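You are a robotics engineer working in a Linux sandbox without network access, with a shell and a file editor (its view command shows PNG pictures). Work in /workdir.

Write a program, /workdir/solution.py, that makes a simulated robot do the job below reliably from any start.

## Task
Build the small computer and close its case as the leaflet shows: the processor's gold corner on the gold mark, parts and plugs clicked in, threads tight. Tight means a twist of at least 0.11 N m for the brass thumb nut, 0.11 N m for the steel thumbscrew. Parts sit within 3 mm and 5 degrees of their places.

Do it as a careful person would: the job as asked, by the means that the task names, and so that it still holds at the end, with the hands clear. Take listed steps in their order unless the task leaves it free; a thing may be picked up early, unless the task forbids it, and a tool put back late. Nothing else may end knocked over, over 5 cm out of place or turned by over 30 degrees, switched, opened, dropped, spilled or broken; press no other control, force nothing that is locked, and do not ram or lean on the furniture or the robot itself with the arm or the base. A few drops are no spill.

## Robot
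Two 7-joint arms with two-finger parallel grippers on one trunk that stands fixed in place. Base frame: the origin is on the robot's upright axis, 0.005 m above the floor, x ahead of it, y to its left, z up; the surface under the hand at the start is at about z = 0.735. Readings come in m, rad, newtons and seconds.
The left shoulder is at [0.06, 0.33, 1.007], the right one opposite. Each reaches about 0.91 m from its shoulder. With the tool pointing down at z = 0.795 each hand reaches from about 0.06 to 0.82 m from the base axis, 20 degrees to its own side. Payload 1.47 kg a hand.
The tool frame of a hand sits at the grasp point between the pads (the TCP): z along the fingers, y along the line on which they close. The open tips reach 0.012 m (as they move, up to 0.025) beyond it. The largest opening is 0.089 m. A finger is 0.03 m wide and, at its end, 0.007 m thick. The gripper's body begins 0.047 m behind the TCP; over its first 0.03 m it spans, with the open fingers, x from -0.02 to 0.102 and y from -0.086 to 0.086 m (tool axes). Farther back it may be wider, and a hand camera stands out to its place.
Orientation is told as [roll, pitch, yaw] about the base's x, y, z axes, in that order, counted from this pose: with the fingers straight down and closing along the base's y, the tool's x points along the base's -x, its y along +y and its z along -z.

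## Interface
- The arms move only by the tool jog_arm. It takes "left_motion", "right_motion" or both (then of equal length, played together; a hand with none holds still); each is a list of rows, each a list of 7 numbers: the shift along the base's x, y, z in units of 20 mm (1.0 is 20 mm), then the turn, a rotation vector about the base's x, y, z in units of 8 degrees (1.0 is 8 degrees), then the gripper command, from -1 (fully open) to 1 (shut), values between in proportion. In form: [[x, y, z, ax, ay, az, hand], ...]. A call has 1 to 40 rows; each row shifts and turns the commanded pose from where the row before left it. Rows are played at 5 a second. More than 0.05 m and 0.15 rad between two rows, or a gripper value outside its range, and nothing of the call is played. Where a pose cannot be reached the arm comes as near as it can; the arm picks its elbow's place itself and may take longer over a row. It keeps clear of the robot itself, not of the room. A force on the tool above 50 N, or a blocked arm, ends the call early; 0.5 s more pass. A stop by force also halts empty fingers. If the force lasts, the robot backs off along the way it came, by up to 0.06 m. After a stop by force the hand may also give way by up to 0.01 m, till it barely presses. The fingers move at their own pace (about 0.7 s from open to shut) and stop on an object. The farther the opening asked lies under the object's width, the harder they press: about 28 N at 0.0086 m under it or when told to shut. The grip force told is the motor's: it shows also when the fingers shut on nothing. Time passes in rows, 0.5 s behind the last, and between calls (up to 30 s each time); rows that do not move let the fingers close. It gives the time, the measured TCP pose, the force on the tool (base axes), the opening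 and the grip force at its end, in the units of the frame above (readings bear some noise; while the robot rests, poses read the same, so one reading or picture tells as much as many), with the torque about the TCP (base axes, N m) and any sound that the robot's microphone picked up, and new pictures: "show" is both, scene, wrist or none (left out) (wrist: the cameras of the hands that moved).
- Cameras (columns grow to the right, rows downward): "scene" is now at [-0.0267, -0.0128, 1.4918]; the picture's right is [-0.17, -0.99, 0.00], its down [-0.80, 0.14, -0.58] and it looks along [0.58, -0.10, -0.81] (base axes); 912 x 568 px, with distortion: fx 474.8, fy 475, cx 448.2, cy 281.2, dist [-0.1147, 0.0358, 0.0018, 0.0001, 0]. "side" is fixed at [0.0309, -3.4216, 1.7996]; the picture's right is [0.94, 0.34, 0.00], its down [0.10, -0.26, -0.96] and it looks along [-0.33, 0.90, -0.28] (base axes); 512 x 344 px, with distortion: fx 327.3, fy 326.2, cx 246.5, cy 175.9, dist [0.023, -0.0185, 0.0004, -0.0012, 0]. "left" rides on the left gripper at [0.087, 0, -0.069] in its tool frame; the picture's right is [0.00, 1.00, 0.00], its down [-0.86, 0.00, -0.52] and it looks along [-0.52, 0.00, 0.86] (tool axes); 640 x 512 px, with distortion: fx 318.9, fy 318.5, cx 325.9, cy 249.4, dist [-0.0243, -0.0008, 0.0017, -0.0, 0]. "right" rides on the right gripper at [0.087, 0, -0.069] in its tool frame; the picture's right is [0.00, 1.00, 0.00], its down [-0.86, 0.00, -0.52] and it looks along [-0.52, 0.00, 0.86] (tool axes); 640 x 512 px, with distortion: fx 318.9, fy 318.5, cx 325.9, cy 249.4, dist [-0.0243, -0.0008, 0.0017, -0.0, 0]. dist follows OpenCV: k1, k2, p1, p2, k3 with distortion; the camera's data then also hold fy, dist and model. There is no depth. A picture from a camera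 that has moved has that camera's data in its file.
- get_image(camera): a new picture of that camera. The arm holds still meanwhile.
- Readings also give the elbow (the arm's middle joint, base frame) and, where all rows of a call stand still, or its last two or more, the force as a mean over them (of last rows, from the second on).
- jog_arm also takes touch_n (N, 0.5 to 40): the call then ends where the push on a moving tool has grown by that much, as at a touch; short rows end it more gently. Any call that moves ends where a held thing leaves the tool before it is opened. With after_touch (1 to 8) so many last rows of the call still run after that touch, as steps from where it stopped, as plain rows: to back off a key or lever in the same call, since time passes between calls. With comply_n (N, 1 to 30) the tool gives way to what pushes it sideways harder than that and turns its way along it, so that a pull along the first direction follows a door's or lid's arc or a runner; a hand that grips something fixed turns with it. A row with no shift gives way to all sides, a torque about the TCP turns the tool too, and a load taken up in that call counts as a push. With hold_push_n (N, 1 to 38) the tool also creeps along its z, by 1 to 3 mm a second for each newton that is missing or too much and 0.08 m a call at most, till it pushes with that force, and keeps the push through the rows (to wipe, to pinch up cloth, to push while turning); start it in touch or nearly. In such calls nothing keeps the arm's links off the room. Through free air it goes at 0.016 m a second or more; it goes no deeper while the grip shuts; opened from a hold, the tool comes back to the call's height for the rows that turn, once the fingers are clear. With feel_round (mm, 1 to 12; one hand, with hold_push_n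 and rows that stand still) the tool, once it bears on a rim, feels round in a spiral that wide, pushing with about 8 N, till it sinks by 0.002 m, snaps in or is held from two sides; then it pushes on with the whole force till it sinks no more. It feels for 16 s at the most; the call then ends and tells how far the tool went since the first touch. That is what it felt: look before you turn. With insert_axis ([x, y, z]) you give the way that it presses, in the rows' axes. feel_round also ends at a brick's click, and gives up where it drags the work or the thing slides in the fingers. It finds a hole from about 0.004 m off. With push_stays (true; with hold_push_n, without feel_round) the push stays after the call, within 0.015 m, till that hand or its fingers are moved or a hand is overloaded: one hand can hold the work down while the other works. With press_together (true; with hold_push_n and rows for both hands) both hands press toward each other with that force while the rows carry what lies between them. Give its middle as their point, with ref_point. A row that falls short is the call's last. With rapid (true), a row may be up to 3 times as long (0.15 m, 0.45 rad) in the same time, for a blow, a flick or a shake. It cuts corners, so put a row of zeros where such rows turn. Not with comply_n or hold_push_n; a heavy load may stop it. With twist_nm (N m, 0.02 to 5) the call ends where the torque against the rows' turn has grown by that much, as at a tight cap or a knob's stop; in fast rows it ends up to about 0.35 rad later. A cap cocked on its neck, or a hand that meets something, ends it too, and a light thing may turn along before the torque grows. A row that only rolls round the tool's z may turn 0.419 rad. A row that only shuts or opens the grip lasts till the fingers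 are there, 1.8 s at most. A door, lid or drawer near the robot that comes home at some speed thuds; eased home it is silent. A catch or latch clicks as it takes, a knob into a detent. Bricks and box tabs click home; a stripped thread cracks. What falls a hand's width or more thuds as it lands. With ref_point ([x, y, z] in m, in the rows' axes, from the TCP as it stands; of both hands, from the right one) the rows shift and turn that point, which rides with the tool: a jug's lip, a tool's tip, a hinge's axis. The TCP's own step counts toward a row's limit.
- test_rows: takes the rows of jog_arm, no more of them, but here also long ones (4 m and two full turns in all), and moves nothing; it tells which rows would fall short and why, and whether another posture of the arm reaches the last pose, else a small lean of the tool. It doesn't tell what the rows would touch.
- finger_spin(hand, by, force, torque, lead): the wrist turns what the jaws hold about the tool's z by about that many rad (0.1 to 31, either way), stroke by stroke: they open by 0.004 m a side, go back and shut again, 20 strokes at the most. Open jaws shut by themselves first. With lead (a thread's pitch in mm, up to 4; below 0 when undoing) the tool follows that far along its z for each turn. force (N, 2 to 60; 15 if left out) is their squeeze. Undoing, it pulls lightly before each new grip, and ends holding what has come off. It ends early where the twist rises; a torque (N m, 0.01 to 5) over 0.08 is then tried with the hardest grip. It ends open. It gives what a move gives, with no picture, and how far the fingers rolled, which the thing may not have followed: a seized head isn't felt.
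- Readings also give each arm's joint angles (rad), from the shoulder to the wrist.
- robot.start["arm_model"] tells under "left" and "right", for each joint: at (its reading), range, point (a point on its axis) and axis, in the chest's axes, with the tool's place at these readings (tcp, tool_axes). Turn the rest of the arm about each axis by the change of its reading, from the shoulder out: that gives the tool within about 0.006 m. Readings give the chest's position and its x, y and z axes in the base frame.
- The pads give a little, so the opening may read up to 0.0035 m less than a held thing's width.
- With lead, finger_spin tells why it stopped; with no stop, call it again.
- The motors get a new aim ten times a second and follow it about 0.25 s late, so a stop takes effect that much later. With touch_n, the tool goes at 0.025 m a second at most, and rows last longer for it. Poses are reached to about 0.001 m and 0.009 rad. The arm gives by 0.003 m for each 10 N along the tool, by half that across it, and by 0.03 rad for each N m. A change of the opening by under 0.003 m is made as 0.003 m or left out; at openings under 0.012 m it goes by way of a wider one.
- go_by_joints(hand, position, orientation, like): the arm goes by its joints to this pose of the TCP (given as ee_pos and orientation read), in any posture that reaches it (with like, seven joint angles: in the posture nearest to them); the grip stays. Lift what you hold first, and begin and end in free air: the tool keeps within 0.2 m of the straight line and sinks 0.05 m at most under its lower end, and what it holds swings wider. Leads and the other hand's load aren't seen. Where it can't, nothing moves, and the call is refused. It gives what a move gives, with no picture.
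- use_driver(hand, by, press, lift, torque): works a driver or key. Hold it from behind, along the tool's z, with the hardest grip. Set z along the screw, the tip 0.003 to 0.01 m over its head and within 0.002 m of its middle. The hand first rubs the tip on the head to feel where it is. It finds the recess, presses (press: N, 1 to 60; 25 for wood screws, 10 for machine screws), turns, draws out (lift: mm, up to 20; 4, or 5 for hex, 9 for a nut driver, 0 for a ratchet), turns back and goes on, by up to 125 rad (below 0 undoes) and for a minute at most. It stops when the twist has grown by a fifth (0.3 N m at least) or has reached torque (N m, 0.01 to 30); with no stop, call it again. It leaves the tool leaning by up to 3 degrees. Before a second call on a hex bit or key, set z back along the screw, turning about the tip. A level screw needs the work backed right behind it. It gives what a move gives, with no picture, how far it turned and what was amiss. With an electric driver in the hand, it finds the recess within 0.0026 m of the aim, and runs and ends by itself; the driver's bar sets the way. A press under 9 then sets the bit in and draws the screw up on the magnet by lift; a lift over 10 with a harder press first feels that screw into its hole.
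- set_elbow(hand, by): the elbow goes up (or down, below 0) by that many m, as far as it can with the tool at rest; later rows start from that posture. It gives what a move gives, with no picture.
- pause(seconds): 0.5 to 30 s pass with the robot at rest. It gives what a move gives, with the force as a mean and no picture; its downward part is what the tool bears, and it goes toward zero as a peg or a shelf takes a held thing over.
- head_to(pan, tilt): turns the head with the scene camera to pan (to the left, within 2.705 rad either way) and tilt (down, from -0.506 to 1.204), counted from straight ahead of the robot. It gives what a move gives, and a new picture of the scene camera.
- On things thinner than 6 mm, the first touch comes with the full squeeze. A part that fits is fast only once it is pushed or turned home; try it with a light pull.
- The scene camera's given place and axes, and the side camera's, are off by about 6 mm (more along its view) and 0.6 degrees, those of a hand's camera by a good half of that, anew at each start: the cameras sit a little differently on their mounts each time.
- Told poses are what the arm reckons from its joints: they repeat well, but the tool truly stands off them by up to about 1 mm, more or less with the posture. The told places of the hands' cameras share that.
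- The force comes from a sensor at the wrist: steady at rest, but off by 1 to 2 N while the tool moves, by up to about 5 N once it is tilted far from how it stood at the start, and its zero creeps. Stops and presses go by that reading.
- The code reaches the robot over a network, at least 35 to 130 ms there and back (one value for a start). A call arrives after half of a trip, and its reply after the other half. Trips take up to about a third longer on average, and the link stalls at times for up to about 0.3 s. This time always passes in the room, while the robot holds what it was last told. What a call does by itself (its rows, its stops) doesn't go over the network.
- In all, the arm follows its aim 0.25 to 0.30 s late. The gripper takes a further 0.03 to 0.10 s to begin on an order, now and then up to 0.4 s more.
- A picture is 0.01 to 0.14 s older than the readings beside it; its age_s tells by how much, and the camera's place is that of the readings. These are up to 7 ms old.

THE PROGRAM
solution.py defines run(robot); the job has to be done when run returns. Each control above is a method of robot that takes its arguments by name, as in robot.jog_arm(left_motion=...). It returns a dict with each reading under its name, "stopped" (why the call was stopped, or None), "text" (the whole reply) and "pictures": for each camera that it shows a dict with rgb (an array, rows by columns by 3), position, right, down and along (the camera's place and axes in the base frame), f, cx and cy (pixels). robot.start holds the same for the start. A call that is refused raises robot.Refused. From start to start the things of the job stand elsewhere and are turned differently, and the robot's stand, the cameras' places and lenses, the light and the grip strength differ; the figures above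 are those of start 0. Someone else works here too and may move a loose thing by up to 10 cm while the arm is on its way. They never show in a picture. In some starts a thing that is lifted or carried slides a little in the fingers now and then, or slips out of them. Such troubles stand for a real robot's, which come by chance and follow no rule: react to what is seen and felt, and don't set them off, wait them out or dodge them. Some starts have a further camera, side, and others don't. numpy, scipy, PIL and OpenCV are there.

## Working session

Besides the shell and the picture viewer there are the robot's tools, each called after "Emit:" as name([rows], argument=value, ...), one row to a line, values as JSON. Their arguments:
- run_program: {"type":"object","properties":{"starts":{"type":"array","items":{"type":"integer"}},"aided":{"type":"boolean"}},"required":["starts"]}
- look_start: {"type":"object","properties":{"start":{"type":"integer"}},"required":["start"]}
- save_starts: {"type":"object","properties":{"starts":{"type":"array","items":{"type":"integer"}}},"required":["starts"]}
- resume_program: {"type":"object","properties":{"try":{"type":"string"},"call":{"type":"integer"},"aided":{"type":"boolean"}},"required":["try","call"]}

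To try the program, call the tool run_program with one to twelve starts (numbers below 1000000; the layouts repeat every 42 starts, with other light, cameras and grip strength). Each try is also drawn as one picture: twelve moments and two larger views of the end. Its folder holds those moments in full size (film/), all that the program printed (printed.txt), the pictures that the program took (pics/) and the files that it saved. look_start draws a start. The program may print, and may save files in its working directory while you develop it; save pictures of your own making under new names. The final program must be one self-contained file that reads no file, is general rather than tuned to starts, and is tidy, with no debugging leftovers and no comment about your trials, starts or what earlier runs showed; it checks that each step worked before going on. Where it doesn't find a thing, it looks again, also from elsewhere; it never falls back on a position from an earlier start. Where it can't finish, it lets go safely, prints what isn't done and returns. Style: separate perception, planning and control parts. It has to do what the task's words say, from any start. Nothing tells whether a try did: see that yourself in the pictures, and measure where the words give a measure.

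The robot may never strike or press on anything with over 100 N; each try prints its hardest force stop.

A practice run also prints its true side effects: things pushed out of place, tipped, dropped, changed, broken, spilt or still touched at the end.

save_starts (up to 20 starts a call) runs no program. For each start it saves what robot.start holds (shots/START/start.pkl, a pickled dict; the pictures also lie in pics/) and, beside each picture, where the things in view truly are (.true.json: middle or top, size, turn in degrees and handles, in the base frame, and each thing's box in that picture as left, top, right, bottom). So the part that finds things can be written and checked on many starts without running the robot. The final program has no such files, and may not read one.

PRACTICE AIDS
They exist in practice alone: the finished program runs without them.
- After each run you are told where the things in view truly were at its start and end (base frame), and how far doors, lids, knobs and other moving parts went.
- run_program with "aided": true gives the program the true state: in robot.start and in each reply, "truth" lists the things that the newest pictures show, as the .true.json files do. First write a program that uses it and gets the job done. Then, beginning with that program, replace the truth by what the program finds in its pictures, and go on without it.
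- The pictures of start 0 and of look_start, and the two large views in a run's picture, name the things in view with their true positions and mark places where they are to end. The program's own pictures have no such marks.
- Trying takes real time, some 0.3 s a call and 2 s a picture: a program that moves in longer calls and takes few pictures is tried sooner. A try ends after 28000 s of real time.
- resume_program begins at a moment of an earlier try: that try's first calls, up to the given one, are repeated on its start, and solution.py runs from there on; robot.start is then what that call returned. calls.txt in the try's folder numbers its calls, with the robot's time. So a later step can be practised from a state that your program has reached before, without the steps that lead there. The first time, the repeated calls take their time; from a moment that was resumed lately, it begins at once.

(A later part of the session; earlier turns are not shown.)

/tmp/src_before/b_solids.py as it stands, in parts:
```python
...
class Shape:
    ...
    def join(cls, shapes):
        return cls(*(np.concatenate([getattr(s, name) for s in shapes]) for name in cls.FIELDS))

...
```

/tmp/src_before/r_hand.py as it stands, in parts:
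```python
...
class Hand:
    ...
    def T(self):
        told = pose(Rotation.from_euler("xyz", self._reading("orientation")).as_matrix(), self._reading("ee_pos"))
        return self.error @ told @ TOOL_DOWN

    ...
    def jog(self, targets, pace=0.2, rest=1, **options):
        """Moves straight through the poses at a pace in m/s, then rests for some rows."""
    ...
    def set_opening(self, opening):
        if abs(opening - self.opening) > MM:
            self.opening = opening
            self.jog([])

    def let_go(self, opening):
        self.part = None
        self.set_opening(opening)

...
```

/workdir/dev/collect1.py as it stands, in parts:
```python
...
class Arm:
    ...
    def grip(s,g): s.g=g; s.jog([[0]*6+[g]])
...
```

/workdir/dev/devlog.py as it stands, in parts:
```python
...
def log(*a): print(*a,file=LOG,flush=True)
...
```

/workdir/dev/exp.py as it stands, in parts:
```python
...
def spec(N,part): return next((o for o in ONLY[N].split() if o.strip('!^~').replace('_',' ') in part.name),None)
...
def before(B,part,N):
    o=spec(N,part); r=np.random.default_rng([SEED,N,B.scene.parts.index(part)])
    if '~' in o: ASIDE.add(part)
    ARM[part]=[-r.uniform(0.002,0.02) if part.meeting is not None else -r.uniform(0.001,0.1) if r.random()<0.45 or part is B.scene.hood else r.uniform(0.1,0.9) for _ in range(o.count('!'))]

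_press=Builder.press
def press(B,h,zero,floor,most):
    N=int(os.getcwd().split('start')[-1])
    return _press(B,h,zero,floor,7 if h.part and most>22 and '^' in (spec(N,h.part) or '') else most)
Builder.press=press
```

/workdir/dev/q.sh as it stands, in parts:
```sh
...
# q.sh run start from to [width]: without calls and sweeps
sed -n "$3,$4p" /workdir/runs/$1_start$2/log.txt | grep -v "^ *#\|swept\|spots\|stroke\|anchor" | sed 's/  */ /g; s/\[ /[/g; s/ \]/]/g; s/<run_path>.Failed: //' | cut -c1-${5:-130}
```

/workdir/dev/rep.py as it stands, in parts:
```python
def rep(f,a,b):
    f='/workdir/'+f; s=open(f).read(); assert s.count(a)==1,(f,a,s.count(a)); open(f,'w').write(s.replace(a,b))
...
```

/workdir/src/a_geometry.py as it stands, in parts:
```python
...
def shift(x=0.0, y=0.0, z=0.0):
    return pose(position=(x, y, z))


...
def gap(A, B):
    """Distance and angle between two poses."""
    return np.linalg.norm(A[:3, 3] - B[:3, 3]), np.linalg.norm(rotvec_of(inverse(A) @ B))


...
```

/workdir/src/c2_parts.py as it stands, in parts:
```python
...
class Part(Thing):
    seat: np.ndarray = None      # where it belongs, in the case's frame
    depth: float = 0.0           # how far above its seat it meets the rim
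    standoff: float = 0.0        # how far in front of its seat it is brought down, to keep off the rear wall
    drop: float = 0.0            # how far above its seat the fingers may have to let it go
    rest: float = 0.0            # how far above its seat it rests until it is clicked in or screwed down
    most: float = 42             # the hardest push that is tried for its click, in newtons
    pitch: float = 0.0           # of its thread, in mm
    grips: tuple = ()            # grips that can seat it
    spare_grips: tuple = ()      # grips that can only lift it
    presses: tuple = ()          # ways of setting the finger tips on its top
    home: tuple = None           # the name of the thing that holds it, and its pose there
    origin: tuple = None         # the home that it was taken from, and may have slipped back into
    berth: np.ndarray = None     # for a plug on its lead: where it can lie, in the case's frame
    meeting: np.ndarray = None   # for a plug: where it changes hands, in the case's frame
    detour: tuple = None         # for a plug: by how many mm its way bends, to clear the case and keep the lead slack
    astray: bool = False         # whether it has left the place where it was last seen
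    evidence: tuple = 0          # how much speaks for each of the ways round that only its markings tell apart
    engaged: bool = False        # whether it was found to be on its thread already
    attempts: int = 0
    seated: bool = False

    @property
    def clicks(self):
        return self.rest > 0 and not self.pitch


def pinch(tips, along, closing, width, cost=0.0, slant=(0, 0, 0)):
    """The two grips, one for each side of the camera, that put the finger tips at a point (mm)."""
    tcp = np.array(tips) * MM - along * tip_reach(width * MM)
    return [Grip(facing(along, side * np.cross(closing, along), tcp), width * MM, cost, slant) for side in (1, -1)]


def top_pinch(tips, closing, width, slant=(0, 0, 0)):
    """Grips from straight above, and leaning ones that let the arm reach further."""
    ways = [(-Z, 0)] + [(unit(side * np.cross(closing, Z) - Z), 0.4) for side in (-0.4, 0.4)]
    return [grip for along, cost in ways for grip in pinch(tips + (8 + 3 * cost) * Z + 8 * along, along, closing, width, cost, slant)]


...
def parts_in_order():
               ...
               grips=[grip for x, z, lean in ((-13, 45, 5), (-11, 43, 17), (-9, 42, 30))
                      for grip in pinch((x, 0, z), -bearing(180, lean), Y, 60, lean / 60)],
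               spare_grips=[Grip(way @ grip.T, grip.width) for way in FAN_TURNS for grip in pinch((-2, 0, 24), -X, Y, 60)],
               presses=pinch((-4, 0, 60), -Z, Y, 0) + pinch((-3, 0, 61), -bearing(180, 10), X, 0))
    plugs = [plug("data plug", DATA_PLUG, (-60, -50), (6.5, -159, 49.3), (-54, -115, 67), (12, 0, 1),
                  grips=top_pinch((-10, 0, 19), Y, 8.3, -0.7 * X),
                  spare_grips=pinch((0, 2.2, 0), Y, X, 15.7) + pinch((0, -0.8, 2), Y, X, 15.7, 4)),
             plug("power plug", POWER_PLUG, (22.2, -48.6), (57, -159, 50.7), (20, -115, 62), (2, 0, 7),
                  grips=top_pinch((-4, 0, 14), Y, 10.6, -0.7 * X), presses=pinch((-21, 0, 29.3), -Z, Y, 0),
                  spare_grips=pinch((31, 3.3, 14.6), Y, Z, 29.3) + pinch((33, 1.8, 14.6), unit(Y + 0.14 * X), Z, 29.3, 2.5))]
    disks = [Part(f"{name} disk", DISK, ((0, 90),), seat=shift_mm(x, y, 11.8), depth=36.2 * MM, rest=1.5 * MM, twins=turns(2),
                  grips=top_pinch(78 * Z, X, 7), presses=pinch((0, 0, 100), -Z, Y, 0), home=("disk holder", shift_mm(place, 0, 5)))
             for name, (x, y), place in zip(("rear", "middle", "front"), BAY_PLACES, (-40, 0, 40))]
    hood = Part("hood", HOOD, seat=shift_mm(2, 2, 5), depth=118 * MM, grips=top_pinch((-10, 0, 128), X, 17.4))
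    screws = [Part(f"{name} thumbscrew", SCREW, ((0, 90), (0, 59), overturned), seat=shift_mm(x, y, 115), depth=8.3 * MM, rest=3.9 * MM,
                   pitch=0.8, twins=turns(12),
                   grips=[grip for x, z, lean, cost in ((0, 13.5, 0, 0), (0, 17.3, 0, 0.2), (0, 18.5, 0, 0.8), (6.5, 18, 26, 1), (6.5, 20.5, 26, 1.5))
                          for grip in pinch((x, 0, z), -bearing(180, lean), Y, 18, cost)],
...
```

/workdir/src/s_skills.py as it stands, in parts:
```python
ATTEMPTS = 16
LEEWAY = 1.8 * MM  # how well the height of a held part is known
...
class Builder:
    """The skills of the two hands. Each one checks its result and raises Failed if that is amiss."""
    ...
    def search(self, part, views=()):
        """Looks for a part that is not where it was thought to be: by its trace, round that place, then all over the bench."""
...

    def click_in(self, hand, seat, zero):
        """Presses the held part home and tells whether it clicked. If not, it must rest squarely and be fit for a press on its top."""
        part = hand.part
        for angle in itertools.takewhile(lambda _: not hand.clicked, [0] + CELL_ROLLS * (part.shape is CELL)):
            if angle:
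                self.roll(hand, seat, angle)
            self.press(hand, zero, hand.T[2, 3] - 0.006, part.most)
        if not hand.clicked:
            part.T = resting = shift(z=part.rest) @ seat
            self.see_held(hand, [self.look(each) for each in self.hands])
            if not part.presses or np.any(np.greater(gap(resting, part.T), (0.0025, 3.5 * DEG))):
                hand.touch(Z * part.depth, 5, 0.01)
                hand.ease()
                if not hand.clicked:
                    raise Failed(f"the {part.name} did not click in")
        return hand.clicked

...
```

Emit:
run_program(starts=[91,95,88,90,94,96])

```text
start 91: the program ran to its end; ended at 691 s after 423 calls; force stops 0; side effects: mini main lead is still touched; picture: runs/029_start91/film.png
truly, at the start (base frame, m): black case hood middle [0.507, -0.434, 0.823], turned -84.0 degrees; square processor middle [0.356, 0.095, 0.765], turned -81.0 degrees; low fan cooler middle [0.403, 0.239, 0.767], turned -103.0 degrees; blue memory module middle [0.574, 0.436, 0.769], turned -82.0 degrees; blue memory module middle [0.579, 0.398, 0.769], turned -82.0 degrees; green network card middle [0.588, 0.35, 0.79], turned -82.0 degrees; red sound card middle [0.594, 0.305, 0.79], turned -82.0 degrees; solid-state disk middle [0.45, 0.386, 0.802], turned -115.0 degrees; solid-state disk middle [0.414, 0.403, 0.802], turned -115.0 degrees; solid-state disk middle [0.377, 0.42, 0.802], turned -115.0 degrees; clock cell middle [0.366, 0.038, 0.76], turned -81.0 degrees; brass thumb nut middle [0.394, -0.229, 0.754], turned 83.0 degrees; brass thumb nut middle [0.306, 0.159, 0.754], turned -78.0 degrees; orange heat sink middle [0.545, 0.235, 0.757], turned -110.0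 degrees; white case fan middle [0.274, 0.305, 0.759], turned 80.0 degrees; black power plug middle [0.617, -0.157, 0.798], turned 98.0 degrees
truly, at the end (base frame, m): black case hood middle [0.507, -0.434, 0.823], turned -84.0 degrees; low fan cooler middle [0.403, 0.239, 0.767], turned -103.0 degrees; red sound card middle [0.594, 0.305, 0.79], turned -82.0 degrees; solid-state disk middle [0.45, 0.386, 0.802], turned -115.0 degrees; solid-state disk middle [0.414, 0.403, 0.802], turned -115.0 degrees; solid-state disk middle [0.377, 0.42, 0.802], turned -115.0 degrees; brass thumb nut middle [0.394, -0.229, 0.754], turned 83.0 degrees; orange heat sink middle [0.545, 0.235, 0.757], turned -110.0 degrees; black power plug middle [0.57, -0.082, 0.793], turned 126.0 degrees; red data plug middle [0.489, -0.079, 0.779], turned 97.0 degrees; black power lead middle [0.588, -0.076, 0.807]; red data lead middle [0.51, -0.085, 0.804]; open computer chassis middle [0.541, -0.02, 0.808], turned -83.0 degrees; small parts holder middle [0.376, -0.026, 0.755], turned -81.0 degrees
FAILED power plug Failed('the power plug did not click in')

start 95: the program ran to its end; ended at 981 s after 624 calls; force stops 0; side effects: none; picture: runs/029_start95/film.png
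truly, at the start (base frame, m): black case hood middle [0.567, -0.422, 0.814], turned -122.0 degrees; square processor middle [0.41, 0.166, 0.757], turned -95.0 degrees; low fan cooler middle [0.495, 0.335, 0.758], turned -78.0 degrees; blue memory module middle [0.676, 0.476, 0.76], turned -89.0 degrees; blue memory module middle [0.676, 0.438, 0.76], turned -89.0 degrees; green network card middle [0.679, 0.389, 0.781], turned -89.0 degrees; red sound card middle [0.679, 0.343, 0.781], turned -89.0 degrees; solid-state disk middle [0.539, 0.476, 0.793], turned -92.0 degrees; solid-state disk middle [0.499, 0.477, 0.793], turned -92.0 degrees; solid-state disk middle [0.459, 0.479, 0.793], turned -92.0 degrees; clock cell middle [0.405, 0.109, 0.752], turned -95.0 degrees; brass thumb nut middle [0.331, -0.1, 0.745], turned -8.0 degrees; brass thumb nut middle [0.374, -0.152, 0.745], turned -89.0 degrees; orange heat sink middle [0.475, 0.249, 0.748], turned -87.0 degrees; white case fan middle [0.659, 0.241, 0.751], turned -124.0 degrees; black power plug middle [0.594, -0.151, 0.79], turned 82.0 degrees
truly, at the end (base frame, m): black case hood middle [0.564, -0.43, 0.814], turned -121.0 degrees; square processor middle [0.41, 0.166, 0.757], turned -95.0 degrees; low fan cooler middle [0.495, 0.335, 0.758], turned -78.0 degrees; blue memory module middle [0.676, 0.476, 0.76], turned -89.0 degrees; blue memory module middle [0.676, 0.438, 0.76], turned -89.0 degrees; green network card middle [0.679, 0.389, 0.781], turned -89.0 degrees; red sound card middle [0.679, 0.343, 0.781], turned -89.0 degrees; solid-state disk middle [0.539, 0.476, 0.793], turned -92.0 degrees; solid-state disk middle [0.499, 0.477, 0.793], turned -92.0 degrees; solid-state disk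 middle [0.459, 0.479, 0.793], turned -92.0 degrees; clock cell middle [0.405, 0.109, 0.752], turned -95.0 degrees; brass thumb nut middle [0.331, -0.1, 0.745], turned -8.0 degrees; brass thumb nut middle [0.374, -0.152, 0.745], turned -89.0 degrees; orange heat sink middle [0.475, 0.249, 0.748], turned -87.0 degrees; white case fan middle [0.659, 0.241, 0.751], turned -124.0 degrees; black power plug middle [0.572, -0.073, 0.774], turned 86.0 degrees
FAILED power plug Failed('the fingers have no room to take the power plug')

start 88: the program ran to its end; ended at 495 s after 310 calls; force stops 0; side effects: mini main plug is still touched; mini main lead is still touched; picture: runs/029_start88/film.png
truly, at the start (base frame, m): black case hood middle [0.637, -0.426, 0.822], turned 81.0 degrees; square processor middle [0.363, 0.107, 0.765], turned -74.0 degrees; low fan cooler middle [0.443, 0.553, 0.766], turned -34.0 degrees; blue memory module middle [0.598, 0.405, 0.768], turned -74.0 degrees; blue memory module middle [0.608, 0.369, 0.768], turned -74.0 degrees; green network card middle [0.623, 0.322, 0.789], turned -74.0 degrees; red sound card middle [0.636, 0.278, 0.789], turned -74.0 degrees; solid-state disk middle [0.457, 0.418, 0.801], turned -46.0 degrees; solid-state disk middle [0.428, 0.39, 0.801], turned -46.0 degrees; solid-state disk middle [0.399, 0.362, 0.801], turned -46.0 degrees; clock cell middle [0.379, 0.052, 0.76], turned -74.0 degrees; brass thumb nut middle [0.405, -0.135, 0.754], turned 9.0 degrees; brass thumb nut middle [0.46, -0.185, 0.753], turned 108.0 degrees; orange heat sink middle [0.405, 0.24, 0.756], turned -22.0 degrees; white case fan middle [0.739, 0.071, 0.759], turned 99.0 degrees; black power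 plug middle [0.66, -0.105, 0.798], turned 104.0 degrees
truly, at the end (base frame, m): black case hood middle [0.637, -0.426, 0.822], turned 81.0 degrees; square processor middle [0.363, 0.107, 0.765], turned -74.0 degrees; low fan cooler middle [0.443, 0.553, 0.766], turned -34.0 degrees; blue memory module middle [0.598, 0.405, 0.768], turned -74.0 degrees; blue memory module middle [0.608, 0.369, 0.768], turned -74.0 degrees; green network card middle [0.623, 0.322, 0.789], turned -74.0 degrees; red sound card middle [0.636, 0.278, 0.789], turned -74.0 degrees; solid-state disk middle [0.457, 0.418, 0.801], turned -46.0 degrees; solid-state disk middle [0.428, 0.39, 0.801], turned -46.0 degrees; solid-state disk middle [0.399, 0.362, 0.801], turned -46.0 degrees; clock cell middle [0.379, 0.052, 0.76], turned -74.0 degrees; brass thumb nut middle [0.405, -0.135, 0.754], turned 9.0 degrees; brass thumb nut middle [0.46, -0.185, 0.753], turned 108.0 degrees; white case fan middle [0.739, 0.071, 0.759], turned 99.0 degrees; black power plug middle [0.603, -0.022, 0.783], turned 103.0 degrees; red data plug middle [0.524, -0.042, 0.778], turned 104.0 degrees
FAILED power plug Failed('the power plug did not click in')

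start 90: the program ran to its end; ended at 574 s after 340 calls; force stops 0; side effects: none; picture: runs/029_start90/film.png
truly, at the start (base frame, m): black case hood middle [0.479, -0.437, 0.815], turned 151.0 degrees; square processor middle [0.367, 0.122, 0.757], turned -98.0 degrees; low fan cooler middle [0.396, 0.243, 0.759], turned 35.0 degrees; blue memory module middle [0.679, 0.404, 0.761], turned -99.0 degrees; blue memory module middle [0.673, 0.366, 0.761], turned -99.0 degrees; green network card middle [0.667, 0.318, 0.782], turned -99.0 degrees; red sound card middle [0.66, 0.272, 0.782], turned -99.0 degrees; solid-state disk middle [0.529, 0.408, 0.794], turned -82.0 degrees; solid-state disk middle [0.489, 0.402, 0.794], turned -82.0 degrees; solid-state disk middle [0.45, 0.396, 0.794], turned -82.0 degrees; clock cell middle [0.359, 0.065, 0.752], turned -98.0 degrees; brass thumb nut middle [0.258, -0.316, 0.746], turned 155.0 degrees; brass thumb nut middle [0.318, 0.071, 0.747], turned -88.0 degrees; orange heat sink middle [0.619, 0.191, 0.749], turned -111.0 degrees; white case fan middle [0.725, 0.167, 0.751], turned -87.0 degrees; black power plug middle [0.539, -0.193, 0.79], turned 79.0 degrees
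truly, at the end (base frame, m): black case hood middle [0.479, -0.437, 0.815], turned 151.0 degrees; square processor middle [0.367, 0.122, 0.757], turned -98.0 degrees; low fan cooler middle [0.396, 0.243, 0.759], turned 35.0 degrees; blue memory module middle [0.679, 0.404, 0.761], turned -99.0 degrees; blue memory module middle [0.673, 0.366, 0.761], turned -99.0 degrees; green network card middle [0.667, 0.318, 0.782], turned -99.0 degrees; red sound card middle [0.66, 0.272, 0.782], turned -99.0 degrees; solid-state disk middle [0.529, 0.408, 0.794], turned -82.0 degrees; solid-state disk middle [0.489, 0.402, 0.794], turned -82.0 degrees; solid-state disk middle [0.45, 0.396, 0.794], turned -82.0 degrees; clock cell middle [0.359, 0.065, 0.752], turned -98.0 degrees; brass thumb nut middle [0.258, -0.316, 0.746], turned 155.0 degrees; brass thumb nut middle [0.318, 0.071, 0.747], turned -88.0 degrees; orange heat sink middle [0.619, 0.191, 0.749], turned -111.0 degrees; white case fan middle [0.725, 0.167, 0.751], turned -87.0 degrees; black power plug middle [0.523, -0.112, 0.784], turned 101.0 degrees
FAILED power plug Failed('the fingers have no room to take the power plug')

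start 94: the program ran to its end; ended at 157 s after 98 calls; force stops 0; side effects: none; picture: runs/029_start94/film.png
truly, at the start (base frame, m): black case hood middle [0.651, -0.392, 0.824], turned 180.0 degrees; square processor middle [0.358, 0.055, 0.766], turned -78.0 degrees; low fan cooler middle [0.322, 0.228, 0.768], turned 114.0 degrees; blue memory module middle [0.532, 0.454, 0.77], turned -59.0 degrees; blue memory module middle [0.551, 0.421, 0.77], turned -59.0 degrees; green network card middle [0.578, 0.38, 0.791], turned -59.0 degrees; red sound card middle [0.602, 0.341, 0.791], turned -59.0 degrees; solid-state disk middle [0.367, 0.359, 0.803], turned -87.0 degrees; solid-state disk middle [0.327, 0.357, 0.803], turned -87.0 degrees; solid-state disk middle [0.287, 0.355, 0.803], turned -87.0 degrees; clock cell middle [0.37, -0.001, 0.762], turned -78.0 degrees; brass thumb nut middle [0.412, -0.013, 0.755], turned -167.0 degrees; brass thumb nut middle [0.452, -0.184, 0.755], turned -17.0 degrees; orange heat sink middle [0.421, 0.17, 0.758], turned -146.0 degrees; white case fan middle [0.602, 0.22, 0.76], turned 113.0 degrees; black power plug middle [0.641, -0.154, 0.799], turned 102.0 degrees
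truly, at the end (base frame, m): black case hood middle [0.651, -0.392, 0.824], turned 180.0 degrees; square processor middle [0.542, 0.028, 0.772], turned -78.0 degrees; low fan cooler middle [0.322, 0.228, 0.768], turned 114.0 degrees; blue memory module middle [0.532, 0.454, 0.77], turned -59.0 degrees; blue memory module middle [0.551, 0.421, 0.77], turned -59.0 degrees; green network card middle [0.578, 0.38, 0.791], turned -59.0 degrees; red sound card middle [0.602, 0.341, 0.791], turned -59.0 degrees; solid-state disk middle [0.367, 0.359, 0.803], turned -87.0 degrees; solid-state disk middle [0.327, 0.357, 0.803], turned -87.0 degrees; solid-state disk middle [0.287, 0.355, 0.803], turned -87.0 degrees; clock cell middle [0.37, -0.001, 0.762], turned -78.0 degrees; brass thumb nut middle [0.412, -0.013, 0.755], turned -167.0 degrees; brass thumb nut middle [0.452, -0.184, 0.755], turned -17.0 degrees; orange heat sink middle [0.421, 0.17, 0.758], turned -146.0 degrees; white case fan middle [0.602, 0.22, 0.76], turned 113.0 degrees; black power plug middle [0.641, -0.154, 0.799], turned 102.0 degrees

start 96: the program ran to its end; ended at 653 s after 421 calls; force stops 0; side effects: none; picture: runs/029_start96/film.png
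truly, at the start (base frame, m): black case hood middle [0.492, -0.406, 0.81], turned -5.0 degrees; square processor middle [0.395, 0.131, 0.752], turned -99.0 degrees; low fan cooler middle [0.428, 0.25, 0.754], turned 68.0 degrees; blue memory module middle [0.674, 0.451, 0.756], turned -81.0 degrees; blue memory module middle [0.68, 0.414, 0.756], turned -81.0 degrees; green network card middle [0.689, 0.366, 0.777], turned -81.0 degrees; red sound card middle [0.696, 0.32, 0.777], turned -81.0 degrees; solid-state disk middle [0.504, 0.435, 0.789], turned -97.0 degrees; solid-state disk middle [0.464, 0.44, 0.789], turned -97.0 degrees; solid-state disk middle [0.425, 0.446, 0.789], turned -97.0 degrees; clock cell middle [0.386, 0.075, 0.748], turned -99.0 degrees; brass thumb nut middle [0.494, -0.241, 0.741], turned 97.0 degrees; brass thumb nut middle [0.338, -0.199, 0.741], turned 55.0 degrees; orange heat sink middle [0.561, 0.241, 0.744], turned -124.0 degrees; white case fan middle [0.658, 0.224, 0.746], turned 106.0 degrees; black power plug middle [0.583, -0.167, 0.785], turned 81.0 degrees
truly, at the end (base frame, m): black case hood middle [0.492, -0.406, 0.81], turned -5.0 degrees; square processor middle [0.395, 0.131, 0.752], turned -99.0 degrees; low fan cooler middle [0.428, 0.25, 0.754], turned 68.0 degrees; blue memory module middle [0.544, -0.036, 0.768], turned -100.0 degrees; blue memory module middle [0.548, -0.013, 0.767], turned -99.0 degrees; green network card middle [0.689, 0.365, 0.777], turned -81.0 degrees; red sound card middle [0.696, 0.319, 0.777], turned -81.0 degrees; solid-state disk middle [0.504, 0.435, 0.789], turned -97.0 degrees; solid-state disk middle [0.464, 0.44, 0.789], turned -97.0 degrees; solid-state disk middle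 [0.425, 0.446, 0.789], turned -97.0 degrees; clock cell middle [0.386, 0.075, 0.748], turned -99.0 degrees; brass thumb nut middle [0.494, -0.241, 0.741], turned 97.0 degrees; brass thumb nut middle [0.338, -0.199, 0.741], turned 55.0 degrees; orange heat sink middle [0.561, 0.241, 0.744], turned -124.0 degrees; white case fan middle [0.658, 0.224, 0.746], turned 106.0 degrees; black power plug middle [0.571, -0.082, 0.781], turned 78.0 degrees
FAILED power plug Failed('the fingers have no room to take the power plug')
```

```bash
cd /workdir && for s in 88 90 91 95 96; do echo == $s; awk '/PART power plug/{p=1} p' runs/029_start$s/log.txt | awk '/FELT/{p=1} p{print} /FAILED/{if(p&&++n==1)exit}' | grep -v "^ *#\|swept\|anchor\|orient" | sed 's/  */ /g; s/\[ /[/g; s/ \]/]/g; s/<run_path>.Failed: //' | cut -c1-130 | head -14; done
```

```text
== 88
 FELT power plug [0.97 -0.42 2.28 -0.72 0.1 0.14]
 pressed 7 [2. -0.9 5.7] [-0.12 -0.12 -0.03] sank 0.0 over floor 6.0 False
 follow power plug near 0.49 far 0.50 c 0.60 n 267 moved [1.22 -0.12 2.8 1.46 0.72 -0.36]
FAILED the power plug did not click in
== 90
 FELT power plug [0.25 0.46 3.57 -0.17 -0.07 0.73]
 pressed 7 [-0.3 -0.2 6.3] [-0.08 -0.03 -0.14] sank 0.0 over floor 6.0 False
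 follow power plug near 0.41 far 0.46 c 0.54 n 262 moved [0.42 0.38 2.89 0.83 -1.8 -0.33]
FAILED the power plug did not click in
== 91
 FELT power plug [0.06 0.39 3.7 0.28 0.13 0.4]
 pressed 7 [-0.2 0. 6.9] [-0.04 -0.13 0.01] sank 0.0 over floor 6.0 False
 follow power plug near 0.47 far 0.51 c 0.60 n 238 moved [0.15 0.13 0.07 0.2 -0.92 0.5]
 follow power plug near 0.35 far 0.42 c 0.55 n 217 moved [-0.44 -0.96 -1.4 0.06 0.07 0.74]
 RESULT power plug [-0.58 -0.87 -1.4 0.06 0.06 0.74]
 top at [-0.01 -0.12 3.52 0.15 -0.01 0.12]
 pressed 7 [-0.2 0.2 -0.2] [0. -0.01 0.] sank 5.1 over floor 1.9 False
 pressed 7 [-0.4 0.1 0.] [0. -0.04 0.01] sank 6.3 over floor -4.4 False
FAILED the power plug is not fast in its seat
== 95
 FELT power plug [0.05 -0.28 4.52 -1.01 -0.39 0.46]
 pressed 7 [-0.8 0.1 8.3] [-0.13 -0.13 -0.05] sank 0.0 over floor 6.0 False
 follow power plug near 0.56 far 0.53 c 0.26 n 180 moved [0.57 -0.39 -0.18 0.02 1.94 0.08]
 follow power plug near 0.46 far 0.56 c 0.44 n 190 moved [1.03 1.23 -1.99 -0.18 0.19 0.84]
 RESULT power plug [0.81 1.29 -1.99 -0.21 0.17 0.84]
 top at [0.04 0.32 3.37 -0.18 -0.1 0.]
 pressed 7 [-0.2 0.3 0.1] [0.01 -0.03 0.02] sank 5.4 over floor 1.6 False
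 pressed 7 [-0.1 0.4 0.1] [0. 0. 0.02] sank 5.8 over floor -4.2 False
FAILED the power plug is not fast in its seat
== 96
 FELT power plug [-0.07 -0.14 3.96 -1.36 -0.81 0.15]
 pressed 7 [-0.6 1.2 6.9] [0.04 0.23 -0.16] sank 0.0 over floor 6.0 False
 follow power plug near 0.44 far 0.50 c 0.31 n 212 moved [0.55 -0.67 -0.08 -1. 2.28 -0.51]
 follow power plug near 0.53 far 0.57 c 0.46 n 163 moved [3.09 -0.86 -4.38 0.65 0.83 0.12]
 RESULT power plug [2.89 -0.18 -4.38 0.51 0.92 0.11]
 top at [-0.12 -0.07 3.51 -0.15 0.09 0.18]
 pressed 7 [-0.2 0.4 -0.1] [-0.09 0. 0.01] sank 4.7 over floor 2.3 False
 pressed 7 [0.3 0.3 -0.1] [-0.06 0.07 0.01] sank 6.3 over floor -4.0 False
FAILED the power plug is not fast in its seat
```

```bash
cd /workdir && cat > dev/t_plugs2.py <<'E'
import glob,re,sys
seen={}
for f in sorted(glob.glob('/workdir/runs/0[12][0-9]*/log.txt')):
    if '/028' in f or '/029' in f: continue
    L=[re.sub(r'\s+',' ',l).replace('[ ','[').replace(' ]',']') for l in open(f)]
    name='power plug'
    try: a=next(i for i,l in enumerate(L) if l.startswith('PART '+name))
    except StopIteration: continue
    out=[]
    for l in L[a+1:]:
        if l.startswith('PART') and name not in l: break
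        m=re.search(r'pressed (\d+) \[\S+ \S+ (\S+)\].*sank (\S+) over floor (\S+) (\w+)',l)
        if m and (int(m.group(1))>22 or m.group(5)=='True'): out.append('%s:%s/%s%s'%(m.group(1),m.group(2),m.group(3),'*'*(m.group(5)=='True')))
        if 'FAILED' in l: out.append('X')
    print(f.split('/')[-2].replace('_start',':'),' '.join(out)[:130])
E
python3 dev/t_plugs2.py | tail -48; grep -o "grasp_force[^,]*" -m1 runs/027_start88/calls.txt | head -2
```

```text
015:6 X X
015:8 X X
016:12 X 27:20.2/3.5*
016:13 X X
016:15 27:24.2/1.7 27:25.7/0.5 32:31.8/0.1 37:37.7/0.1 42:0.4/1.2 X X
016:18 27:21.9/3.2*
016:19 X X
016:20 X X
016:21 X X
018:22 27:26.1/0.7 32:26.9/2.7*
018:23 27:24.3/1.0 32:27.3/1.9 32:30.5/1.2 32:32./0.0 37:36.4/0.1 42:40.6/1.2 X X X X X X X X X X
018:24 27:22.6/3.2*
018:25 27:26.9/0.7 32:26.3/3.8*
018:27 X 27:21.4/2.8*
018:28 27:25.6/0.4 32:26.5/3.2*
018:30 27:26.7/0.7 32:28.4/2.6*
018:31 27:25.5/0.6 32:27.1/3.2*
020:20 X X X X X X
020:21 27:26.4/0.1 32:25.3/5.3*
020:22 X 27:25.9/2.0 27:26.5/0.2 32:-1.3/2.4*
020:23 X X X X X X
020:25 27:26.4/0.6 32:31.1/0.5 37:36.1/0.1 42:1.9/-2.6 X 27:25.7/0.7 32:31.8/0.8 37:36.5/0.0 42:3.4/-2.1 X 27:26.1/0.3 32:29.6/1.4 32:31.
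020:27 X X 27:26.5/0.0 32:32.8/0.1 37:36.1/-0.0 42:43./0.1 X 27:26.7/0.1 32:31.9/-0.1 37:36.3/-0.0 42:42.7/0.1 X X X
020:28 X 27:26.4/0.4 32:28.7/1.7*
020:30 X X 27:26.4/0.1 32:32.4/0.1 37:37.4/0.0 42:41./-0.0 X 27:26.7/0.1 32:31.9/0.4 37:37./0.1 42:40.9/-0.0 X 27:27./0.1 32:30.2/-0.0 37
020:31 X X X 27:26.8/-0.0 32:33.3/0.7 37:37.5/0.2 42:43.3/0.2 X 27:26.6/-0.0 32:30.1/0.2 37:36.5/0.2 42:42.9/0.3 X 27:26.4/-0.0 32:31./0.
025:66 27:26.7/0.3 32:26.3/3.2*
025:67 27:21.7/2.2*
025:68 27:22.9/2.4*
025:69 27:26.4/0.6 32:32.3/0.7 37:30.2/3.1*
025:71 27:25.6/0.1 32:27./3.6*
025:72 27:22.5/3.1*
025:73 27:25.5/0.4 32:27.7/3.4*
025:85 27:25.5/0.5 32:26.1/3.9*
025:86 X 27:26.1/0.8 32:28.3/2.9*
025:87 27:26.4/0.4 32:30.6/0.4 37:30.5/3.4*
027:88 X 27:25./0.4 32:28.8/1.7 32:31./0.3 37:35.9/0.2 42:42.1/-0.0 X 27:27.8/0.1 32:31./0.1 37:38.1/0.1 42:41.7/0.3 X 27:26.3/0.4 32:29.
027:89 22:17.9/2.7*
027:90 27:25.6/0.4 32:27.1/3.5*
027:91 27:27.1/0.5 32:26./3.7*
027:92 27:22.1/2.7*
027:93 27:22.3/2.9*
027:94 X 22:18.1/3.2*
027:95 27:26.4/0.4 32:28.1/2.4*
027:96 27:26.4/0.8 32:30.3/0.6 37:31.8/3.2*
027:97 27:26.7/0.4 32:27.7/2.8*
027:98 27:23./3.1*
027:99 27:22.3/3.4*
```

```bash
cd /workdir && awk '/PART power plug/{p=1} /PART rear disk/{p=0} p' runs/027_start88/log.txt | grep -v "^ *#\|swept\|anchor\|orient\|watch" | sed 's/  */ /g; s/\[ /[/g; s/ \]/]/g; s/<run_path>.Failed: //; s/power plug//' | sed 's/pressed \([0-9]*\) \[[^ ]* [^ ]* \([^ ]*\)\] \[[^]]*\] sank/P\1 \2/' | cut -c1-110 | awk '/^ P/{printf "%s;",$0;next}1' | sed 's/over floor//g; s/False//g' | cut -c1-330 | head -60; grep -n "socket\|SOCKET\|48.6" src/c1_shapes.py | cut -c1-200
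```

```text
PART  cpu 158
 pick right 6 cost 8.16 width 29.3 open 42.0 [661.2 -108. 818.2 -180. 0. -166.6]
 follow  near 0.57 far 0.57 c 0.89 n 231 moved [1.12 1.29 -0.1 -0. 0.01 0.16]
 follow  near 0.62 far 0.65 c 0.92 n 367 moved [0.06 0.51 -0.13 1.81 2.46 -0.1]
 hand over 5 cost 5.57 + 2.26 [618. -89.2 833.2 143.2 1.9 -168.1] [570.8 -66.5 830.2 123. -12.3 31.6]
 follow  near 0.50 far 0.56 c 0.87 n 334 moved [2.37 1.17 -2.48 0.6 8.51 1.23]
 follow  near 0.14 far 0.15 c 0.56 n 108 moved [-2.51 2.04 -0.05 0.04 0.22 -0.25]
FAILED the fingers met something
PART  cpu 160
 follow  near 0.54 far 0.55 c 0.91 n 329 moved [-0.31 -0.11 0.12 0.19 -1.45 -0.19]
 hand over 5 cost 6.60 + 3.27 [618.5 -88.8 831.3 142. 8.2 -171.4] [570.8 -66.5 830.2 123. -12.3 31.6]
 follow  near 0.51 far 0.51 c 0.85 n 329 moved [0.36 -0.42 -0.2 0.11 0.61 0.06]
 follow  near 0.27 far 0.24 c 0.37 n 102 moved [0.78 1.5 -0.02 0.08 -0.09 0.23]
 seat cost 2.39 open 16.8 [564.6 -32.6 801.7 180. -21.7 13.4]
 follow  near 0.38 far 0.47 c 0.35 n 222 moved [2.23 0.01 3.14 -0.06 2.05 0.08]
 over seat [3.77 -0.01 14.98 0.02 -2.08 -0.14]
 follow  near 0.43 far 0.40 c 0.36 n 231 moved [-0.06 0.12 1.68 -0.04 3.55 0.61]
 over seat [2.24 -1.23 15.5 0.32 -3.61 -1.]
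 follow  near 0.47 far 0.49 c 0.49 n 218 moved [1.82 -0.11 1.79 -0.08 -1.1 0.33]
 over seat [1.96 -0.4 15.26 0.19 1.23 -0.43]
 down? [-0.09 -0.53 4.18 0.2 0.03 -0.15]
 P7 7. 0.1  6.1 ; P12 11.3 0.0  6.1 ; P17 17.2 0.0  6.1 ; P22 20.9 0.1  6.0 ; wiggled 0.6 [-1.03 -0.18 4.39 -0.29 0.02 -0.18] [-0.06 -0.22 -0.11]
 P7 6.6 -0.0  6.5 ; P12 12.1 0.1  6.4 ; P17 17.2 -0.1  6.5 ; P22 20.9 0.1  6.4 ; wiggled 1.2 [-0.41 -0.06 4.08 -0.18 0.02 -0.26] [-0.06 -0.26 -0.13]
 P7 5.6 -0.0  6.2 ; P12 12. 0.1  6.1 ; P17 16.3 -0.0  6.1 ; P22 21.8 0.2  5.9 ; FELT  [-1.04 -0.17 3.89 -0.67 0.01 -0.59]
 P7 6.9 -0.0  6.0 ; P12 11.2 -0.0  6.0 ; P17 17.4 0.0  6.0 ; P22 22.3 0.1  5.9 ; P27 25. 0.4  5.5 ; P32 28.8 1.7  3.8 ; P32 31. 0.3  3.5 ; P37 35.9 0.2  3.3 ; P42 42.1 -0.0  3.3 ; follow  near 0.34 far 0.38 c 0.42 n 195 moved [-1.25 -0.17 0.85 -0.02 3.08 -0.09]
FAILED the  did not click in
PART  cpu 164
 seat cost 2.40 open 16.8 [560.9 -33.7 806.2 178.9 -14.5 13.8]
 follow  near 0.39 far 0.43 c 0.50 n 225 moved [-1.91 -0.31 2.02 -0.46 -1.13 0.02]
 over seat [-3.37 0.28 12.59 -0.41 1.31 -0.48]
 follow  near 0.41 far 0.46 c 0.49 n 241 moved [-1.8 0.09 0.53 -0.18 1.34 -0.04]
 over seat [-2.93 -0.53 14.36 -0.6 -0.76 -0.09]
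 down? [-1.37 -0.63 0.63 -0.44 -0.12 -0.33]
 P7 6.5 0.3  2.3 ; P12 10.4 -0.0  2.3 ; P17 17.6 0.3  2.0 ; P22 19.2 1.4  0.6 ; P22 21.5 0.2  0.4 ; wiggled 0.6 [-0.37 -0.25 -1.11 -0.11 0.05 0.04] [-0.06 -0.34 -0.03]
 P7 6.7 0.2  0.8 ; P12 11.4 0.0  0.8 ; P17 18. 0.3  0.5 ; P22 21.2 0.2  0.3 ; wiggled 1.2 [-0.12 -0.37 -1.43 0.06 0.17 0.2] [-0.09 -0.37 -0.03]
 P7 7.4 0.4  0.4 ; P12 11.6 -0.0  0.4 ; P17 17.3 0.2  0.2 ; P22 18.7 0.4  -0.2 ; FELT  [0.5 -0.57 -1.87 0.22 -0.18 -0.04]
 P7 6.7 0.2  5.8 ; P12 13.5 0.0  5.8 ; P17 14.4 -0.0  5.8 ; P22 21.2 0.1  5.7 ; P27 27.8 0.1  5.6 ; P32 31. 0.1  5.5 ; P37 38.1 0.1  5.4 ; P42 41.7 0.3  5.1 ; follow  near 0.48 far 0.47 c 0.42 n 205 moved [1.19 0.3 -0.35 -0.04 -0.92 0.68]
FAILED the  did not click in
PART  cpu 167
 seat cost 2.39 open 16.8 [562.2 -34.1 802.5 179.4 -16.1 14.6]
 follow  near 0.45 far 0.47 c 0.50 n 232 moved [2.36 0.51 1.89 0.05 -0.73 -1.09]
 over seat [2.24 -0.92 15.17 -0. 1.02 0.98]
 down? [0.42 -0.76 3.89 0.01 0.22 -0.17]
 P7 5.5 -0.1  6.1 ; P12 12.7 0.0  6.1 ; P17 17.3 0.1  6.0 ; P22 20.8 -0.0  6.0 ; wiggled 0.6 [-0.16 -0.14 3.92 0.01 -0.24 0.17] [-0.04 -0.17 -0.04]
 P7 6.4 -0.0  5.9 ; P12 11.1 -0.0  5.9 ; P17 16.1 0.0  5.9 ; P22 22.1 0.0  5.9 ; wiggled 1.2 [-0.55 -0.23 4.07 0.17 -0.07 0.34] [-0.12 -0.25 -0.06]
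 P7 5.7 -0.0  6.1 ; P12 12.5 0.1  6.0 ; P17 16. 0.0  6.0 ; P22 21.8 0.0  6.0 ; FELT  [-0.77 -0.22 4.02 0.28 -0.24 0.54]
 P7 5.9 -0.0  6.0 ; P12 12.6 0.0  6.0 ; P17 16.5 -0.0  6.0 ; P22 20.4 -0.0  6.0 ; P27 26.3 0.4  5.6 ; P32 29.6 0.9  4.7 ; P37 37.3 0.2  4.5 ; P42 40.7 0.1  4.4 ; follow  near 0.41 far 0.45 c 0.43 n 191 moved [0.15 0.47 1.61 0.16 -2.16 -0.49]
FAILED the  did not click in
PART  cpu 169
 seat cost 2.39 open 16.8 [556.8 -34.8 803.7 179.9 -20. 13.7]
 follow  near 0.31 far 0.38 c 0.35 n 236 moved [1.32 -0.14 1.07 0.06 0.6 -0.22]
 over seat [0.5 0.78 13.21 0.35 -0.33 0.45]
 down? [-1.06 -0.38 2.27 0.13 -0.22 0.08]
 P7 7.3 -0.0  4.2 ; P12 10.9 0.1  4.1 ; P17 18.1 -0.0  4.1 ; P22 21.7 0.0  4.1 ; wiggled 0.6 [0.15 -0.44 1.93 -0.25 0.18 -0.05] [-0.04 -0.2 -0.08]
 P7 6.7 -0.0  4.0 ; P12 12.4 0.0  4.0 ; P17 16.3 0.0  4.0 ; P22 21.8 -0.0  4.0 ; wiggled 1.2 [1.16 -0.11 1.85 -0.03 0.13 -0.09] [-0.08 -0.3 -0.14]
 P7 7.6 -0.0  3.9 ; P12 10.9 0.0  3.9 ; P17 16.2 -0.0  3.9 ; P22 23.4 0.1  3.8 ; FELT  [1.23 -0.19 1.55 -0.03 0.7 0.03]
 P7 7.6 -0.0  6.0 ; P12 11.1 0.0  6.0 ; P17 16.7 -0.0  6.0 ; P22 22. 0.1  5.9 ; P27 26.4 0.1  5.8 ; P32 31.5 0.5  5.3 ; P37 35.4 0.1  5.2 ; P42 42. 0.9  4.3 ; follow  near 0.47 far 0.57 c 0.34 n 149 moved [-4.73 0.32 -2.97 0.13 -7.07 -0.07]
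FAILED the  did not click in
PART  cpu 171
 seat cost 2.40 open 16.8 [561.3 -33.4 799.5 179.2 -26.6 13.6]
```

```bash
cd /workdir && cat > /tmp/e5.py <<'E'
exec(open('/workdir/dev/rep.py').read())
rep('src/c2_parts.py','''                  grips=top_pinch((-4, 0, 14), Y, 10.6, -0.7 * X), presses=pinch((-21, 0, 29.3), -Z, Y, 0),
''','''                  grips=top_pinch((-4, 0, 14.5), Y, 10.6, -0.7 * X)[:2] + top_pinch((-4, 0, 17), Y, 10.6, -0.7 * X)[2:],
                  neck_grips=pinch((0, 0, 29.3), -Z, Y, 6.8),
''')
rep('src/c2_parts.py','''    home: tuple = None ''','''    neck_grips: tuple = ()       # for a plug: grips round its lead, with the finger tips on its shoulders
    home: tuple = None ''')
rep('src/s_skills.py','''    def click_in(self, hand, seat, zero):''','''    def press_shoulders(self, hand, seat, zero):
        """Presses on the shoulders of a plug that stands in its socket. If it does not click, it is taken as before."""
        part, held = hand.part, shift(z=LEEWAY) @ hand.aim
        home = min((seat @ grip.T for grip in part.neck_grips), key=lambda T: gap(T, held)[1])
        hand.regrip(shift(z=0.008) @ held, shift(z=part.rest + LEEWAY) @ home)
        self.press(hand, zero, home[2, 3] - 0.003, part.most)
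        if not hand.clicked:
            hand.regrip(shift(z=0.008) @ held, held)

    def click_in(self, hand, seat, zero):''')
rep('src/s_skills.py','''            self.press(hand, zero, hand.T[2, 3] - 0.006, part.most)
        if not hand.clicked:
            part.T = resting''','''            self.press(hand, zero, hand.T[2, 3] - 0.006, part.most)
        if part.neck_grips and not hand.clicked:
            self.press_shoulders(hand, seat, zero)
        if not hand.clicked:
            part.T = resting''')
rep('src/r_hand.py','''    def let_go(self, opening):''','''    def regrip(self, *way):
        """Opens a little, slides along the part through some poses and shuts again."""
        self.set_opening(self.grip.width + 0.004)
        self.jog(way, pace=0.05)
        self.set_opening(0)

    def let_go(self, opening):''')
s=open('/workdir/dev/exp.py').read()
s=s[:s.index('_press=Builder.press')]+'''_press=Builder.press
def press(B,h,zero,floor,most):
    N=int(os.getcwd().split('start')[-1])
    return _press(B,h,zero,floor,7 if h.part and most>22 and h.width>0.009 and '^' in (spec(N,h.part) or '') else most)
Builder.press=press
'''
s=s.split('\n')
s[0]="ONLY={91:'data_plug power_plug^',95:'data_plug power_plug^',88:'data_plug power_plug^',90:'data_plug power_plug^',97:'memory data_plug power_plug^',96:'memory data_plug power_plug^'}; ATTEMPTS=5; SKIP=True; SEED=3"
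open('/workdir/dev/exp.py','w').write('\n'.join(s))
E
python3 /tmp/e5.py && export OMP_NUM_THREADS=1 && dev/dry.sh 97 90 plug | cut -c1-200 && ./build.sh dev/exp.py && echo ok
```

```text
==start 97views 18
 data plug pick right 6 cost 6.89 width 15.7 open 19.9 hand over 3 cost 4.44 + 0.74 seat cost 0.64 open 17.1 
 power plug pick right 3 cost 0.69 width 17.4 open 35.3 pick right 6 cost 8.06 width 29.3 open 42.0 hand over 5 cost 5.47 + 2.47 seat cost 1.40 open 16.8 
==start 90views 18
 data plug pick right 6 cost 6.97 width 15.7 open 19.9 hand over 3 cost 4.26 + 0.90 seat cost 0.64 open 17.1 
 power plug pick right 6 cost 7.51 width 29.3 open 42.0 hand over 0 cost 5.00 + 1.44 seat cost 1.40 open 16.8 
ok
```

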